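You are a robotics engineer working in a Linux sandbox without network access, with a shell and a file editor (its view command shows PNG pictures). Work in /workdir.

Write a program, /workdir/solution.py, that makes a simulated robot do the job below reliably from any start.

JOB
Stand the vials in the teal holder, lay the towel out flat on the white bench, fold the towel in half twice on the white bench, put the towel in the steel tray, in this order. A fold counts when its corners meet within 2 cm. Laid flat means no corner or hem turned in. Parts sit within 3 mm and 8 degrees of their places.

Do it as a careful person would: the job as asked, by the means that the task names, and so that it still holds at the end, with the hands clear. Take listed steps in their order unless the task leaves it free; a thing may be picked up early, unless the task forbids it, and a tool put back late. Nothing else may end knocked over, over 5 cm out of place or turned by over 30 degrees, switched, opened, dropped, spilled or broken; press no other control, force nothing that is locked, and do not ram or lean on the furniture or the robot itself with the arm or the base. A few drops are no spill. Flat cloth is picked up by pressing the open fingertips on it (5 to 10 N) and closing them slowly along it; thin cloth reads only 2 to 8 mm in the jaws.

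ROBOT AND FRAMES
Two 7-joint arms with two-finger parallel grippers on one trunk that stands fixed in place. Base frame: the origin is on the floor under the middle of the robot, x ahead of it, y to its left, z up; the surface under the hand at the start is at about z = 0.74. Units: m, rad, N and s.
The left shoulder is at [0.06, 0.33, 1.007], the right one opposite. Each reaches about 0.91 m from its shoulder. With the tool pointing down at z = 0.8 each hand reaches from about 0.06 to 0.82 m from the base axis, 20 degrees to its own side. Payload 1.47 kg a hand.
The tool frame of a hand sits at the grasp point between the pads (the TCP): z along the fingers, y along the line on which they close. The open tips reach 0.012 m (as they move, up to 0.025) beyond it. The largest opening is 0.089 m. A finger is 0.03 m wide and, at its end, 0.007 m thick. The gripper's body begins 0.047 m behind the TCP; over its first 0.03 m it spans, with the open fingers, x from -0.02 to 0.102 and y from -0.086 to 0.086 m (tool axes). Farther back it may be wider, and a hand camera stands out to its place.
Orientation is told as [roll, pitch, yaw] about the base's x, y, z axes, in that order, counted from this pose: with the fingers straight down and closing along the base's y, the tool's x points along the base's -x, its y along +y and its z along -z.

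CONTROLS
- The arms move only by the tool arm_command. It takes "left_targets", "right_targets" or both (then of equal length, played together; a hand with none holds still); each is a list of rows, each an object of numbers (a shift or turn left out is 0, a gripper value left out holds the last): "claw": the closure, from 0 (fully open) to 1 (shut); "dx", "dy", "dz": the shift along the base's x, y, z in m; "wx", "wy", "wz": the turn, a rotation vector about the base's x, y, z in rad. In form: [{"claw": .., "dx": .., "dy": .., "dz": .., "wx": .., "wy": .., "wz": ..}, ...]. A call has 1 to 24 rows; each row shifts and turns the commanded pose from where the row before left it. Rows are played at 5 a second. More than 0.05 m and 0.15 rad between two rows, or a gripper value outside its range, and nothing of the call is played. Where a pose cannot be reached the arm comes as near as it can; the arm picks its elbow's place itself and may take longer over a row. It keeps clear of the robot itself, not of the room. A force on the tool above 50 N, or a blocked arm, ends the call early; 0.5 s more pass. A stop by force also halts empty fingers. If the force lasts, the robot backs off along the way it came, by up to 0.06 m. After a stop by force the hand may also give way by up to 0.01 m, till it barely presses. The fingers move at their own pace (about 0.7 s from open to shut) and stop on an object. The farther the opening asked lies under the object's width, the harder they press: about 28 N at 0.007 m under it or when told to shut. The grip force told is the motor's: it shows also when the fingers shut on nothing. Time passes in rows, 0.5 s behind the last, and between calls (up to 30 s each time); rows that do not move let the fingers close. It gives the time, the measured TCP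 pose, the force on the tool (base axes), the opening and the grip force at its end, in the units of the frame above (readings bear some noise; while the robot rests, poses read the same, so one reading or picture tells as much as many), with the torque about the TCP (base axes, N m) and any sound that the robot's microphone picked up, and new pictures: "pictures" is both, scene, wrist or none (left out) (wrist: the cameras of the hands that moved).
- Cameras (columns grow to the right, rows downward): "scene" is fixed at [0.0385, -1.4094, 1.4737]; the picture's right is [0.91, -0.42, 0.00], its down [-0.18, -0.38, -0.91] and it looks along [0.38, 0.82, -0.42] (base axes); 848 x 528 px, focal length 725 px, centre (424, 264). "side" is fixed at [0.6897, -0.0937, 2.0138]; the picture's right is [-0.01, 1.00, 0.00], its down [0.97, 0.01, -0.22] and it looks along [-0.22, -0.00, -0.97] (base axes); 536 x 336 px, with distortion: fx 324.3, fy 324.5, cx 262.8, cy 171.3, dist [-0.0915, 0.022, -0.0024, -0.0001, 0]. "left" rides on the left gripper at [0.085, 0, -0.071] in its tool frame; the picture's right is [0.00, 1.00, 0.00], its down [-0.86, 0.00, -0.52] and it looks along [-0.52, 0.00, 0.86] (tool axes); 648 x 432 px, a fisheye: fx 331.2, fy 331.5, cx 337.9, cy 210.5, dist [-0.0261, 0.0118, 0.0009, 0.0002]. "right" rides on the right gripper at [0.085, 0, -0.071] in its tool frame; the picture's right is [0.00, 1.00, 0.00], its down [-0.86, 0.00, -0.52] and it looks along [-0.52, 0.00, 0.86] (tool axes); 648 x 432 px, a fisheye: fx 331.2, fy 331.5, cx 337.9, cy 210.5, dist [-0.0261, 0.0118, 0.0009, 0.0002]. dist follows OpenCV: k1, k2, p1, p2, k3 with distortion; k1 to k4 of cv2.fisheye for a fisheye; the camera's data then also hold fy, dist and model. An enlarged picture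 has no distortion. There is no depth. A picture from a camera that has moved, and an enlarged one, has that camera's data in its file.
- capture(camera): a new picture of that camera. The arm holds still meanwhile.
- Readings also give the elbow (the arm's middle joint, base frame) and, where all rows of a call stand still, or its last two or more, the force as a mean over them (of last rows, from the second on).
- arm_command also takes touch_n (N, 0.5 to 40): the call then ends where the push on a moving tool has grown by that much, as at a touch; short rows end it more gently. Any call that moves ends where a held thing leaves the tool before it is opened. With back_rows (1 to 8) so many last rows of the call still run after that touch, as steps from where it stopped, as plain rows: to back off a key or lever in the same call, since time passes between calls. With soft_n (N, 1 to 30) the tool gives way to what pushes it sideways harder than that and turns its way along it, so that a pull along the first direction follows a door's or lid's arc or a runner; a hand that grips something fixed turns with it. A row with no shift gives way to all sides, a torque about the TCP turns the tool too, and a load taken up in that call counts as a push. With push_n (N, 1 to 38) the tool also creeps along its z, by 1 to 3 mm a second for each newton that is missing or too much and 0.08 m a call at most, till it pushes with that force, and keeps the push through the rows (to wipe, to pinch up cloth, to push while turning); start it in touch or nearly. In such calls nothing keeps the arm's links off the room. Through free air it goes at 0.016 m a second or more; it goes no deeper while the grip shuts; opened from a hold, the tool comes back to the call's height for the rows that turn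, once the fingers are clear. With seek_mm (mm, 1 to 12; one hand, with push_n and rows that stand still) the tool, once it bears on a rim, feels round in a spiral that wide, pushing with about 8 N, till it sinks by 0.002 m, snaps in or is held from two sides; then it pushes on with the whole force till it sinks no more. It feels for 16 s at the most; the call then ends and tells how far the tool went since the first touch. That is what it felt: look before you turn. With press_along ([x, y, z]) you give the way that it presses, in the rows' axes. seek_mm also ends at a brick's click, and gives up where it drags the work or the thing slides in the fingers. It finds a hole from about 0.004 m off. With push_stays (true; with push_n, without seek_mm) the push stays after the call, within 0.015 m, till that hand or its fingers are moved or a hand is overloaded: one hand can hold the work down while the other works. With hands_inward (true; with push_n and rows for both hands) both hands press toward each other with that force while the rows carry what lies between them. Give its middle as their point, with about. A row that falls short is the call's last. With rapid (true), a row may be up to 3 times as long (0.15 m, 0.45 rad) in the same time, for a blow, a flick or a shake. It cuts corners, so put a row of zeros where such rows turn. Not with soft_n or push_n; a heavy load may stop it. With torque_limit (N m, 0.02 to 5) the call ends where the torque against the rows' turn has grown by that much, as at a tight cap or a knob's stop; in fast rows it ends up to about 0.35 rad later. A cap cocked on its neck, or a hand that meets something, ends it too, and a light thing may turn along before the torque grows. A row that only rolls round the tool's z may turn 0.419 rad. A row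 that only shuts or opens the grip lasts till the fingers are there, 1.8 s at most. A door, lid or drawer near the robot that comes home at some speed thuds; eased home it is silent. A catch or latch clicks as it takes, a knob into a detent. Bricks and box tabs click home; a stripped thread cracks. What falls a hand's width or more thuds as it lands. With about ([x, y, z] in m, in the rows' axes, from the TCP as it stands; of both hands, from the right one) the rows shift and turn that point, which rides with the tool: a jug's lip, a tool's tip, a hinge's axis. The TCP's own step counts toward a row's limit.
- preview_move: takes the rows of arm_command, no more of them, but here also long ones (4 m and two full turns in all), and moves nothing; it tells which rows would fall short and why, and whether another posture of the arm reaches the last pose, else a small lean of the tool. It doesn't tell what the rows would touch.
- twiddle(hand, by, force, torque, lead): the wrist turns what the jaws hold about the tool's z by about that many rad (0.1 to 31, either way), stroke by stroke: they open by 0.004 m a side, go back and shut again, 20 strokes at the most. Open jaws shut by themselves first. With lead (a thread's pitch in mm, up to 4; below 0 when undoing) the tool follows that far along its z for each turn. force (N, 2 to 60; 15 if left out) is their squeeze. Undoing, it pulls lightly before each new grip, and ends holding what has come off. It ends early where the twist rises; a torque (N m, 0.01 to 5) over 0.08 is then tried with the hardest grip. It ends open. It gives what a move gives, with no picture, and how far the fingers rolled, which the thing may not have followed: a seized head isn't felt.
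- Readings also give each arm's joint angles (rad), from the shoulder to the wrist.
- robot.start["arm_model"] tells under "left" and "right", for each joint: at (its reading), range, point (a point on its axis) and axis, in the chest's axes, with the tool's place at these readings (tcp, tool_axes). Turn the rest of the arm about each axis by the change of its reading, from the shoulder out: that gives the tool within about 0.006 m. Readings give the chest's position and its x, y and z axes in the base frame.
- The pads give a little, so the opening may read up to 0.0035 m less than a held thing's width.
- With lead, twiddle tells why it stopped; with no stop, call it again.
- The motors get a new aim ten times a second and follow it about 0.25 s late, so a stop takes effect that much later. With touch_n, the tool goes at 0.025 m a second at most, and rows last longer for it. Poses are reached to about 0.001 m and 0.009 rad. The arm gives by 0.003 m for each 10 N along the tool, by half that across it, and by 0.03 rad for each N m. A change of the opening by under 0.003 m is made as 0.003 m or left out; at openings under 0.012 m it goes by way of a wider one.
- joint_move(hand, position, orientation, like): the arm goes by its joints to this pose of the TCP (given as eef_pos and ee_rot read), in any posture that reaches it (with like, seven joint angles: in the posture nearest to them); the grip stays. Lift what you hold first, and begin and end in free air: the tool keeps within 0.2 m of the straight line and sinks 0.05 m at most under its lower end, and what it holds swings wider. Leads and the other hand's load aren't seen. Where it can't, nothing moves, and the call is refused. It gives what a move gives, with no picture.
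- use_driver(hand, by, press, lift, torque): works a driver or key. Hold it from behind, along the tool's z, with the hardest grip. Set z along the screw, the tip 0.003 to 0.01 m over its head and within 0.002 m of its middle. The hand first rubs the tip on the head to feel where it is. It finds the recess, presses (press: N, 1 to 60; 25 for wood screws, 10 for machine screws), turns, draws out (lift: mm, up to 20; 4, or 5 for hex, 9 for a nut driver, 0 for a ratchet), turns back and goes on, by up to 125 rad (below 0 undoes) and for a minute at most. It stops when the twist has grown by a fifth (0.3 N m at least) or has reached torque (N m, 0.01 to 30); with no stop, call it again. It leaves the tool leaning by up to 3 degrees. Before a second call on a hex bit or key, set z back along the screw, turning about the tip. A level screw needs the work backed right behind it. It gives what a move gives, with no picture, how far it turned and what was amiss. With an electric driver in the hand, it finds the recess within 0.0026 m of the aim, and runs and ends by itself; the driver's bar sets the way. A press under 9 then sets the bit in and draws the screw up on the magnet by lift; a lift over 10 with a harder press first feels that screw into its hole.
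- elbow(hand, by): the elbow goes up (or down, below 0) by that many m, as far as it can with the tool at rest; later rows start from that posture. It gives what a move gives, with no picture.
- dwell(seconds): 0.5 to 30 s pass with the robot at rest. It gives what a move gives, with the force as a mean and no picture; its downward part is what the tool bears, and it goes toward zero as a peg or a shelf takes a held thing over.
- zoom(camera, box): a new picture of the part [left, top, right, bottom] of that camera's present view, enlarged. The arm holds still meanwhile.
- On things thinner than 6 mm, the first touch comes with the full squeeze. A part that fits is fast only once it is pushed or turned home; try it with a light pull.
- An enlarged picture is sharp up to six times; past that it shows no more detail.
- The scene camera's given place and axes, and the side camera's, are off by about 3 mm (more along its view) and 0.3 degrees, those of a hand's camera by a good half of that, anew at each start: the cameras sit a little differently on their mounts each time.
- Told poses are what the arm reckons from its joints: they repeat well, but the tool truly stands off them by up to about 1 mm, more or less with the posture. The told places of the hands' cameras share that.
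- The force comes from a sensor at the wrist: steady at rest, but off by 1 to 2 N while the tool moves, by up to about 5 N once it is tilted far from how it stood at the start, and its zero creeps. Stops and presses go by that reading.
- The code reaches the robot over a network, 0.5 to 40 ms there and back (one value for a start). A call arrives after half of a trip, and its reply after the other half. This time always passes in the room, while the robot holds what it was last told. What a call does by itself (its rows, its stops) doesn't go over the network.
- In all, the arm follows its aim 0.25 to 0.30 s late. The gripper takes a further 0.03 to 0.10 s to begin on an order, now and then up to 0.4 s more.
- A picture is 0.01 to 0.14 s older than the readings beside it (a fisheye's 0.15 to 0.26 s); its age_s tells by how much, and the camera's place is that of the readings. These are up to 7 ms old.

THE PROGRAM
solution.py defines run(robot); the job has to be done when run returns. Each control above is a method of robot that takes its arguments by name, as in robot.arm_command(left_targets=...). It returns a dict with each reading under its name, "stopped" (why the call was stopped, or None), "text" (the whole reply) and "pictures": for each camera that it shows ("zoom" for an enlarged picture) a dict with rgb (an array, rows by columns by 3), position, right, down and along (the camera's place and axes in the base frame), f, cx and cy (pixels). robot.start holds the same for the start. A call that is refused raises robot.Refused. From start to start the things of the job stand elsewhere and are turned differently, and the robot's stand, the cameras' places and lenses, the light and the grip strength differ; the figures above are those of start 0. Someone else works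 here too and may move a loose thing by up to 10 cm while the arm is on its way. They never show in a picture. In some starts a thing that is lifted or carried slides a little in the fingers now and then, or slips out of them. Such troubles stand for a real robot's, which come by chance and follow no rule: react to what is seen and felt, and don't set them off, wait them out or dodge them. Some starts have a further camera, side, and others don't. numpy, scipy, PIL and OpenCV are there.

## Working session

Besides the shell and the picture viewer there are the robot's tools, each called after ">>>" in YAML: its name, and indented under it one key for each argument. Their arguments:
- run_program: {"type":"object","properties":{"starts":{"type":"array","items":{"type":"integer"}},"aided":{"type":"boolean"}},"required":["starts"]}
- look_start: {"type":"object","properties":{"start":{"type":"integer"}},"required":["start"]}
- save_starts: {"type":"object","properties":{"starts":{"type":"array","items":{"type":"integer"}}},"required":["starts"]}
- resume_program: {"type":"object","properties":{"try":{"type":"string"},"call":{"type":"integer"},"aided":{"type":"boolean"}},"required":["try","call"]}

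Start 0 reads:
clock: 0.0
left_eef_pos: [0.4022, 0.2289, 1.0578]
left_ee_rot: [0.002, -0.002, 0.0]
left_force: [0.0, 0.0, 0.0]
left_moment: [0.0, 0.0, 0.0]
left_grip_width: 0.0888
left_grip_force: 0.0
left_joint angles: [1.442, -0.716, -0.822, 2.154, -0.504, 1.527, -2.36]
left_elbow: [0.0767, 0.4989, 1.251]
right_eef_pos: [0.4848, -0.1168, 0.9955]
right_ee_rot: [0.0, 0.0, 0.0]
right_force: [0.0, 0.0, 0.0]
right_moment: [0.0, 0.0, 0.0]
right_grip_width: 0.0888
right_grip_force: 0.2
right_joint angles: [0.379, 0.002, 0.087, 1.957, 0.0, 1.183, -2.676]
right_elbow: [0.1071, -0.306, 1.2998]
chest position: [0.0, 0.0001, 1.0071]
chest axes: [[1.0, -0.0002, 0.0], [0.0002, 1.0, 0.0], [0.0, 0.0, 1.0]]
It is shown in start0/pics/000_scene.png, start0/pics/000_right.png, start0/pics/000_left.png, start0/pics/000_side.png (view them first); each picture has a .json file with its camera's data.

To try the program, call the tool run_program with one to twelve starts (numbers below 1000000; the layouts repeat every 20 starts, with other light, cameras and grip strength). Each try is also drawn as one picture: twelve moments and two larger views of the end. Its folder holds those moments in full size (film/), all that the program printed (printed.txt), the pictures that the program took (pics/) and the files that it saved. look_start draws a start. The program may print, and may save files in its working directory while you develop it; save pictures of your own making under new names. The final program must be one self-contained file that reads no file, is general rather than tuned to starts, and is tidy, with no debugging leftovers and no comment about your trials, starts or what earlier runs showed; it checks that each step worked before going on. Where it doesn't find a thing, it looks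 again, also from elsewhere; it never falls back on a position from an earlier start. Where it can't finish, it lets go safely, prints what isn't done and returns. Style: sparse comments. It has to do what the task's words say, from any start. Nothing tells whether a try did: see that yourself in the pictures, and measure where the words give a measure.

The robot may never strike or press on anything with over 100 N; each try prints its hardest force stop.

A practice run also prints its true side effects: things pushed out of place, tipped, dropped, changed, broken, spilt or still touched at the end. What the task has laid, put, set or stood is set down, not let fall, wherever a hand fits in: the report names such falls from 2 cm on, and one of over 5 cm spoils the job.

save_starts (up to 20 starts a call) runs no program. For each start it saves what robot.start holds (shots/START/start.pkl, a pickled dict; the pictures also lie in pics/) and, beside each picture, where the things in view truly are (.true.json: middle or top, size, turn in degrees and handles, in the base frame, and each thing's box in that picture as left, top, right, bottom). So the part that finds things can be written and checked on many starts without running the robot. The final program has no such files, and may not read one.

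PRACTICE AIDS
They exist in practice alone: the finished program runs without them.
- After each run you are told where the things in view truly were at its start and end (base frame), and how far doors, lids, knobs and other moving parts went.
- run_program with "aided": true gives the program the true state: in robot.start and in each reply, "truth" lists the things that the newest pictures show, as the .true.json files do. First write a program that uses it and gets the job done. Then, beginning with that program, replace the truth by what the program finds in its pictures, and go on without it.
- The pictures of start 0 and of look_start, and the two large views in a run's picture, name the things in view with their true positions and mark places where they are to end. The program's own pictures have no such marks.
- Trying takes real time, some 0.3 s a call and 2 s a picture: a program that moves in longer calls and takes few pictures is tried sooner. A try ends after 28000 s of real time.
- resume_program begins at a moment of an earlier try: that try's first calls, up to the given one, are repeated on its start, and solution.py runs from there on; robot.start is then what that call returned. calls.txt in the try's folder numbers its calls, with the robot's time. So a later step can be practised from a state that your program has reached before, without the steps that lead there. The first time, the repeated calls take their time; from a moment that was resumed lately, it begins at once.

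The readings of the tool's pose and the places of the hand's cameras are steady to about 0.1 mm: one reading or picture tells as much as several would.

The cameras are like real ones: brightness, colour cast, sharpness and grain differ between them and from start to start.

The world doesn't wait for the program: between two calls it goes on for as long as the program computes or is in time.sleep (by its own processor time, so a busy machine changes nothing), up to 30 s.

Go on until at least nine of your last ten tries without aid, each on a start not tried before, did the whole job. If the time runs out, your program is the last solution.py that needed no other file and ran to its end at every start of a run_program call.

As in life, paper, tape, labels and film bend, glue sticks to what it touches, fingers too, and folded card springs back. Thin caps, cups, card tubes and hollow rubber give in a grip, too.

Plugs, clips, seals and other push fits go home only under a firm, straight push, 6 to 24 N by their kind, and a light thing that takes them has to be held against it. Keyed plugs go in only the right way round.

```bash
cd /workdir && ls -laR . | head -50 && for f in start0/pics/*.json; do echo $f; cat $f; echo; done; nproc; free -g; python3 -V
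```

```text
.:
total 16
drwxr-xr-x  4 agent agent 4096 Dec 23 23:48 .
drwxr-xr-x 22 root  root  4096 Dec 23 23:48 ..
drwxr-xr-x  2 agent agent 4096 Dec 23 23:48 pics
drwxr-xr-x  3 agent agent 4096 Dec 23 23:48 start0

./pics:
total 8
drwxr-xr-x 2 agent agent 4096 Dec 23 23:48 .
drwxr-xr-x 4 agent agent 4096 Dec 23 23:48 ..

./start0:
total 12
drwxr-xr-x 3 agent agent 4096 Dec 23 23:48 .
drwxr-xr-x 4 agent agent 4096 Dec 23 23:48 ..
drwxr-xr-x 2 agent agent 4096 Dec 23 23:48 pics

./start0/pics:
total 1516
drwxr-xr-x 2 agent agent   4096 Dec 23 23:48 .
drwxr-xr-x 3 agent agent   4096 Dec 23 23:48 ..
-rw-r--r-- 1 agent agent    271 Jan  1  1970 000_left.json
-rw-r--r-- 1 agent agent 376504 Jan  1  1970 000_left.png
-rw-r--r-- 1 agent agent    271 Jan  1  1970 000_right.json
-rw-r--r-- 1 agent agent 350932 Jan  1  1970 000_right.png
-rw-r--r-- 1 agent agent    197 Jan  1  1970 000_scene.json
-rw-r--r-- 1 agent agent 547919 Jan  1  1970 000_scene.png
-rw-r--r-- 1 agent agent    278 Jan  1  1970 000_side.json
-rw-r--r-- 1 agent agent 247395 Jan  1  1970 000_side.png
start0/pics/000_left.json
{"position": [0.3167, 0.2289, 1.1276], "right": [0.0003, 1.0, 0.0015], "down": [0.8548, -0.0011, 0.5189], "along": [0.5189, 0.0012, -0.8548], "f": 331.2, "cx": 337.9, "cy": 210.5, "fy": 331.5, "dist": [-0.0261, 0.0118, 0.0009, 0.0002], "model": "fisheye", "age_s": 0.206}
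start0/pics/000_right.json
{"position": [0.3997, -0.1176, 1.0663], "right": [0.0007, 1.0, 0.0008], "down": [0.8554, -0.001, 0.5179], "along": [0.5179, 0.0003, -0.8554], "f": 331.2, "cx": 337.9, "cy": 210.5, "fy": 331.5, "dist": [-0.0261, 0.0118, 0.0009, 0.0002], "model": "fisheye", "age_s": 0.197}
start0/pics/000_scene.json
{"position": [0.0385, -1.4094, 1.4737], "right": [0.9078, -0.4193, 0.0], "down": [-0.1774, -0.384, -0.9061], "along": [0.3799, 0.8226, -0.423], "f": 725.3, "cx": 424.0, "cy": 264.0, "age_s": 0.044}
start0/pics/000_side.json
{"position": [0.6897, -0.0937, 2.0138], "right": [-0.0107, 0.9999, 0.0], "down": [0.9747, 0.0105, -0.2232], "along": [-0.2232, -0.0024, -0.9748], "f": 324.3, "cx": 262.8, "cy": 171.3, "fy": 324.5, "dist": [-0.0915, 0.022, -0.0024, -0.0001, 0], "model": "radial", "age_s": 0.016}
2
               total        used        free      shared  buff/cache   available
Mem:               3           0           3           0           0           3
Swap:              0           0           0
Python 3.13.15
```

View /workdir/start0/pics/000_scene.png

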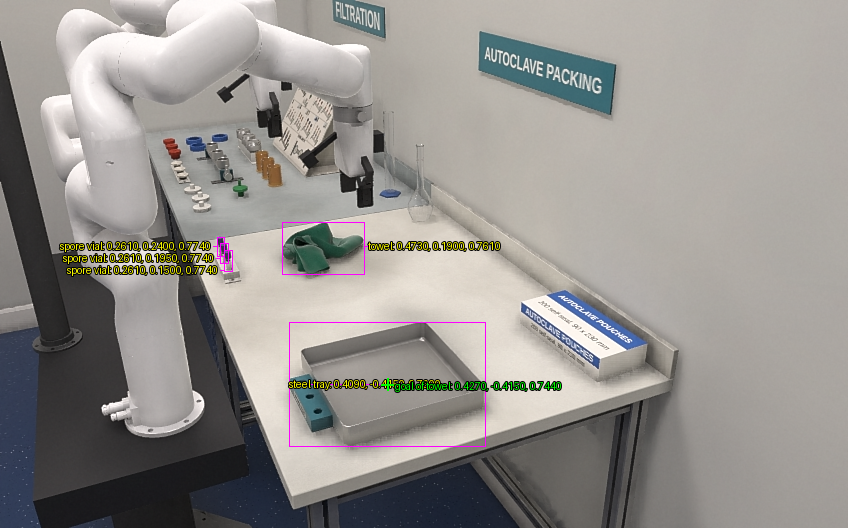

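View /workdir/start0/pics/000_right.png

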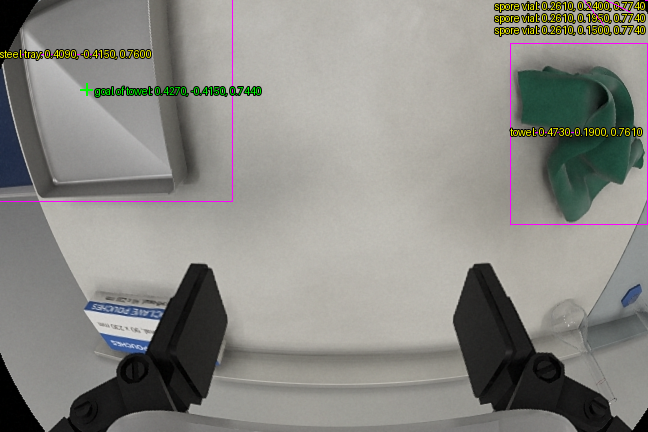

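View /workdir/start0/pics/000_left.png

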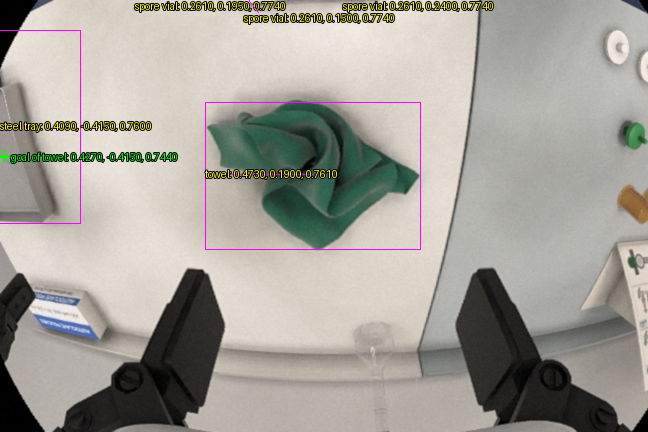

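View /workdir/start0/pics/000_side.png

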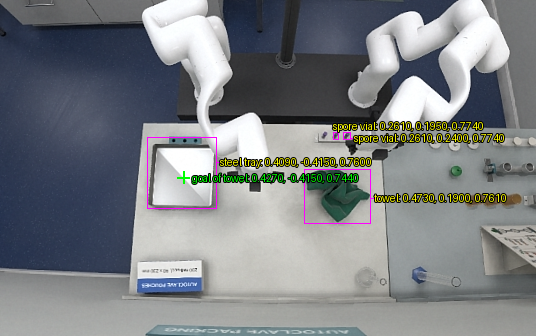

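>>> save_starts:
  starts: [0,1,2,3,4,5,6,7,8,9,10,11,12,13,14,15,16,17,18,19]

```text
shots/0: start.pkl, pics/000_scene.true.json, pics/000_right.true.json, pics/000_left.true.json, pics/000_side.true.json
shots/1: start.pkl, pics/000_scene.true.json, pics/000_right.true.json, pics/000_left.true.json, pics/000_side.true.json
shots/2: start.pkl, pics/000_scene.true.json, pics/000_right.true.json, pics/000_left.true.json, pics/000_side.true.json
shots/3: start.pkl, pics/000_scene.true.json, pics/000_right.true.json, pics/000_left.true.json, pics/000_side.true.json
shots/4: start.pkl, pics/000_scene.true.json, pics/000_right.true.json, pics/000_left.true.json, pics/000_side.true.json
shots/5: start.pkl, pics/000_scene.true.json, pics/000_right.true.json, pics/000_left.true.json, pics/000_side.true.json
shots/6: start.pkl, pics/000_scene.true.json, pics/000_right.true.json, pics/000_left.true.json, pics/000_side.true.json
shots/7: start.pkl, pics/000_scene.true.json, pics/000_right.true.json, pics/000_left.true.json, pics/000_side.true.json
shots/8: start.pkl, pics/000_scene.true.json, pics/000_right.true.json, pics/000_left.true.json, pics/000_side.true.json
shots/9: start.pkl, pics/000_scene.true.json, pics/000_right.true.json, pics/000_left.true.json, pics/000_side.true.json
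shots/10: start.pkl, pics/000_scene.true.json, pics/000_right.true.json, pics/000_left.true.json, pics/000_side.true.json
shots/11: start.pkl, pics/000_scene.true.json, pics/000_right.true.json, pics/000_left.true.json, pics/000_side.true.json
shots/12: start.pkl, pics/000_scene.true.json, pics/000_right.true.json, pics/000_left.true.json, pics/000_side.true.json
shots/13: start.pkl, pics/000_scene.true.json, pics/000_right.true.json, pics/000_left.true.json, pics/000_side.true.json
shots/14: start.pkl, pics/000_scene.true.json, pics/000_right.true.json, pics/000_left.true.json, pics/000_side.true.json
shots/15: start.pkl, pics/000_scene.true.json, pics/000_right.true.json, pics/000_left.true.json, pics/000_side.true.json
shots/16: start.pkl, pics/000_scene.true.json, pics/000_right.true.json, pics/000_left.true.json, pics/000_side.true.json
shots/17: start.pkl, pics/000_scene.true.json, pics/000_right.true.json, pics/000_left.true.json, pics/000_side.true.json
shots/18: start.pkl, pics/000_scene.true.json, pics/000_right.true.json, pics/000_left.true.json, pics/000_side.true.json
shots/19: start.pkl, pics/000_scene.true.json, pics/000_right.true.json, pics/000_left.true.json, pics/000_side.true.json
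```

```bash
cd /workdir && ls shots/0/pics; cat shots/0/pics/000_scene.true.json; echo; python3 -c "
import pickle
d=pickle.load(open('shots/0/start.pkl','rb'))
for k,v in d.items():
    if k=='pictures':
        for c,p in v.items():
            print(c,{kk:(vv.shape if kk=='rgb' else vv) for kk,vv in p.items()})
    else: print(k,repr(v))
"; pip list 2>/dev/null
```

```text
000_left.json
000_left.png
000_left.true.json
000_right.json
000_right.png
000_right.true.json
000_scene.json
000_scene.png
000_scene.true.json
000_side.json
000_side.png
000_side.true.json
{"time_s": 0.0, "things": [{"name": "spore vial", "centre": [0.261, 0.24, 0.774], "size": [0.014, 0.014, 0.06], "yaw": -90.0, "tilt": 0, "foot_top_z": [0.744, 0.804], "box": [217, 237, 224, 256]}, {"name": "spore vial", "centre": [0.261, 0.195, 0.774], "size": [0.014, 0.014, 0.06], "yaw": -90.0, "tilt": 0, "foot_top_z": [0.744, 0.804], "box": [220, 243, 228, 263]}, {"name": "spore vial", "centre": [0.261, 0.15, 0.774], "size": [0.014, 0.014, 0.06], "yaw": -90.0, "tilt": 0, "foot_top_z": [0.744, 0.804], "box": [224, 250, 232, 271]}, {"name": "towel", "centre": [0.473, 0.19, 0.761], "corners": [[0.605, 0.195, 0.753], [0.496, 0.336, 0.741], [0.395, 0.191, 0.762], [0.423, 0.067, 0.75]], "top_z": 0.813, "own_corners": [[0.473, 0.168, 0.741], [0.423, 0.067, 0.75], [0.546, 0.221, 0.741], [0.496, 0.336, 0.741]], "lies_open": 0.24, "box": [282, 222, 364, 274]}, {"name": "white bench", "top": [0.543, -0.105, 0.74], "size": [0.978, 0.668], "yaw": -90.0}, {"name": "tray", "top": [0.427, -0.415, 0.744], "size": [0.244, 0.244], "yaw": -90.0}, {"name": "steel tray", "centre": [0.409, -0.415, 0.76], "size": [0.25, 0.286, 0.04], "yaw": -90.0, "tilt": 0, "foot_top_z": [0.74, 0.78], "box": [289, 322, 485, 446]}]}
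stopped None
text 'clock: 0.0\nleft_eef_pos: [0.4022, 0.2289, 1.0578]\nleft_ee_rot: [0.002, -0.002, 0.0]\nleft_force: [0.0, 0.0, 0.0]\nleft_moment: [0.0, 0.0, 0.0]\nleft_grip_width: 0.0888\nleft_grip_force: 0.0\nleft_joint angles: [1.442, -0.716, -0.822, 2.154, -0.504, 1.527, -2.36]\nleft_elbow: [0.0767, 0.4989, 1.251]\nright_eef_pos: [0.4848, -0.1168, 0.9955]\nright_ee_rot: [0.0, 0.0, 0.0]\nright_force: [0.0, 0.0, 0.0]\nright_moment: [0.0, 0.0, 0.0]\nright_grip_width: 0.0888\nright_grip_force: 0.2\nright_joint angles: [0.379, 0.002, 0.087, 1.957, 0.0, 1.183, -2.676]\nright_elbow: [0.1071, -0.306, 1.2998]\nchest position: [0.0, 0.0001, 1.0071]\nchest axes: [[1.0, -0.0002, 0.0], [0.0002, 1.0, 0.0], [0.0, 0.0, 1.0]]'
clock 0.0
left_eef_pos [0.4022, 0.2289, 1.0578]
left_ee_rot [0.002, -0.002, 0.0]
left_force [0.0, 0.0, 0.0]
left_moment [0.0, 0.0, 0.0]
left_grip_width 0.0888
left_grip_force 0.0
left_joint angles [1.442, -0.716, -0.822, 2.154, -0.504, 1.527, -2.36]
left_elbow [0.0767, 0.4989, 1.251]
right_eef_pos [0.4848, -0.1168, 0.9955]
right_ee_rot [0.0, 0.0, 0.0]
right_force [0.0, 0.0, 0.0]
right_moment [0.0, 0.0, 0.0]
right_grip_width 0.0888
right_grip_force 0.2
right_joint angles [0.379, 0.002, 0.087, 1.957, 0.0, 1.183, -2.676]
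right_elbow [0.1071, -0.306, 1.2998]
chest position [0.0, 0.0001, 1.0071]
chest axes [[1.0, -0.0002, 0.0], [0.0002, 1.0, 0.0], [0.0, 0.0, 1.0]]
scene {'position': array([ 0.0385, -1.4094,  1.4737]), 'right': array([ 0.9078, -0.4193,  0.    ]), 'down': array([-0.1774, -0.384 , -0.9061]), 'along': array([ 0.3799,  0.8226, -0.423 ]), 'f': 725.3, 'cx': 424.0, 'cy': 264.0, 'age_s': 0.044, 'rgb': (528, 848, 3)}
right {'position': array([ 0.3997, -0.1176,  1.0663]), 'right': array([7.e-04, 1.e+00, 8.e-04]), 'down': array([ 0.8554, -0.001 ,  0.5179]), 'along': array([ 5.179e-01,  3.000e-04, -8.554e-01]), 'f': 331.2, 'cx': 337.9, 'cy': 210.5, 'fy': 331.5, 'dist': array([-0.0261,  0.0118,  0.0009,  0.0002]), 'model': 'fisheye', 'age_s': 0.197, 'rgb': (432, 648, 3)}
left {'position': array([0.3167, 0.2289, 1.1276]), 'right': array([3.0e-04, 1.0e+00, 1.5e-03]), 'down': array([ 0.8548, -0.0011,  0.5189]), 'along': array([ 0.5189,  0.0012, -0.8548]), 'f': 331.2, 'cx': 337.9, 'cy': 210.5, 'fy': 331.5, 'dist': array([-0.0261,  0.0118,  0.0009,  0.0002]), 'model': 'fisheye', 'age_s': 0.206, 'rgb': (432, 648, 3)}
side {'position': array([ 0.6897, -0.0937,  2.0138]), 'right': array([-0.0107,  0.9999,  0.    ]), 'down': array([ 0.9747,  0.0105, -0.2232]), 'along': array([-0.2232, -0.0024, -0.9748]), 'f': 324.3, 'cx': 262.8, 'cy': 171.3, 'fy': 324.5, 'dist': array([-0.0915,  0.022 , -0.0024, -0.0001,  0.    ]), 'model': 'radial', 'age_s': 0.016, 'rgb': (336, 536, 3)}
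arm_model {'left': {'at': [1.44094, -0.71646, -0.82275, 2.15443, -0.5044, 1.52769, -2.35934], 'range': [[-3.05433, 3.05433], [-2.02458, 2.05949], [-3.05433, 3.05433], [-0.05236, 3.15905], [-3.05433, 3.05433], [-1.65806, 3.10669], [-3.05433, 3.05433]], 'point': [[0.06, 0.33, 0.0], [0.06, 0.33, 0.0], [0.0351, 0.5208, 0.221], [0.0767, 0.4991, 0.2444], [0.3479, 0.2824, 0.2976], [0.3479, 0.2824, 0.2976], [0.4019, 0.2289, 0.2006]], 'axis': [[0.0, 0.0, -1.0], [0.9916, 0.1295, 0.0], [0.085, -0.6511, -0.7542], [0.6029, 0.6363, -0.4814], [-0.7088, 0.7041, 0.0429], [0.7048, 0.7094, 0.0017], [-0.0013, -0.0011, 1.0]], 'slides': [False, False, False, False, False, False, False], 'tcp': [0.4021, 0.2291, 0.0508], 'tool_axes': [[-1.0, -0.0001, -0.0013], [-0.0001, 1.0, 0.0011], [0.0013, 0.0011, -1.0]]}, 'right': {'at': [0.37821, 0.00105, 0.08692, 1.95704, 0.0, 1.18333, -2.67629], 'range': [[-3.05433, 3.05433], [-2.02458, 2.05949], [-3.05433, 3.05433], [-0.05236, 3.15905], [-3.05433, 3.05433], [-1.65806, 3.10669], [-3.05433, 3.05433]], 'point': [[0.06, -0.33, 0.0], [0.06, -0.33, 0.0], [0.0603, -0.3299, 0.293], [0.1072, -0.3063, 0.2929], [0.4168, -0.151, 0.2354], [0.4168, -0.151, 0.2354], [0.4848, -0.1169, 0.1384]], 'axis': [[0.0, 0.0, 1.0], [-0.3692, 0.9293, 0.0], [0.0009, 0.0004, 1.0], [-0.4485, 0.8938, 0.0001], [0.8276, 0.4153, -0.3776], [-0.4485, 0.8938, 0.0001], [0.0001, 0.0002, -1.0]], 'slides': [False, False, False, False, False, False, False], 'tcp': [0.4848, -0.1168, -0.0114], 'tool_axes': [[-1.0, 0.0002, -0.0001], [0.0002, 1.0, 0.0002], [0.0001, 0.0002, -1.0]]}}
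```

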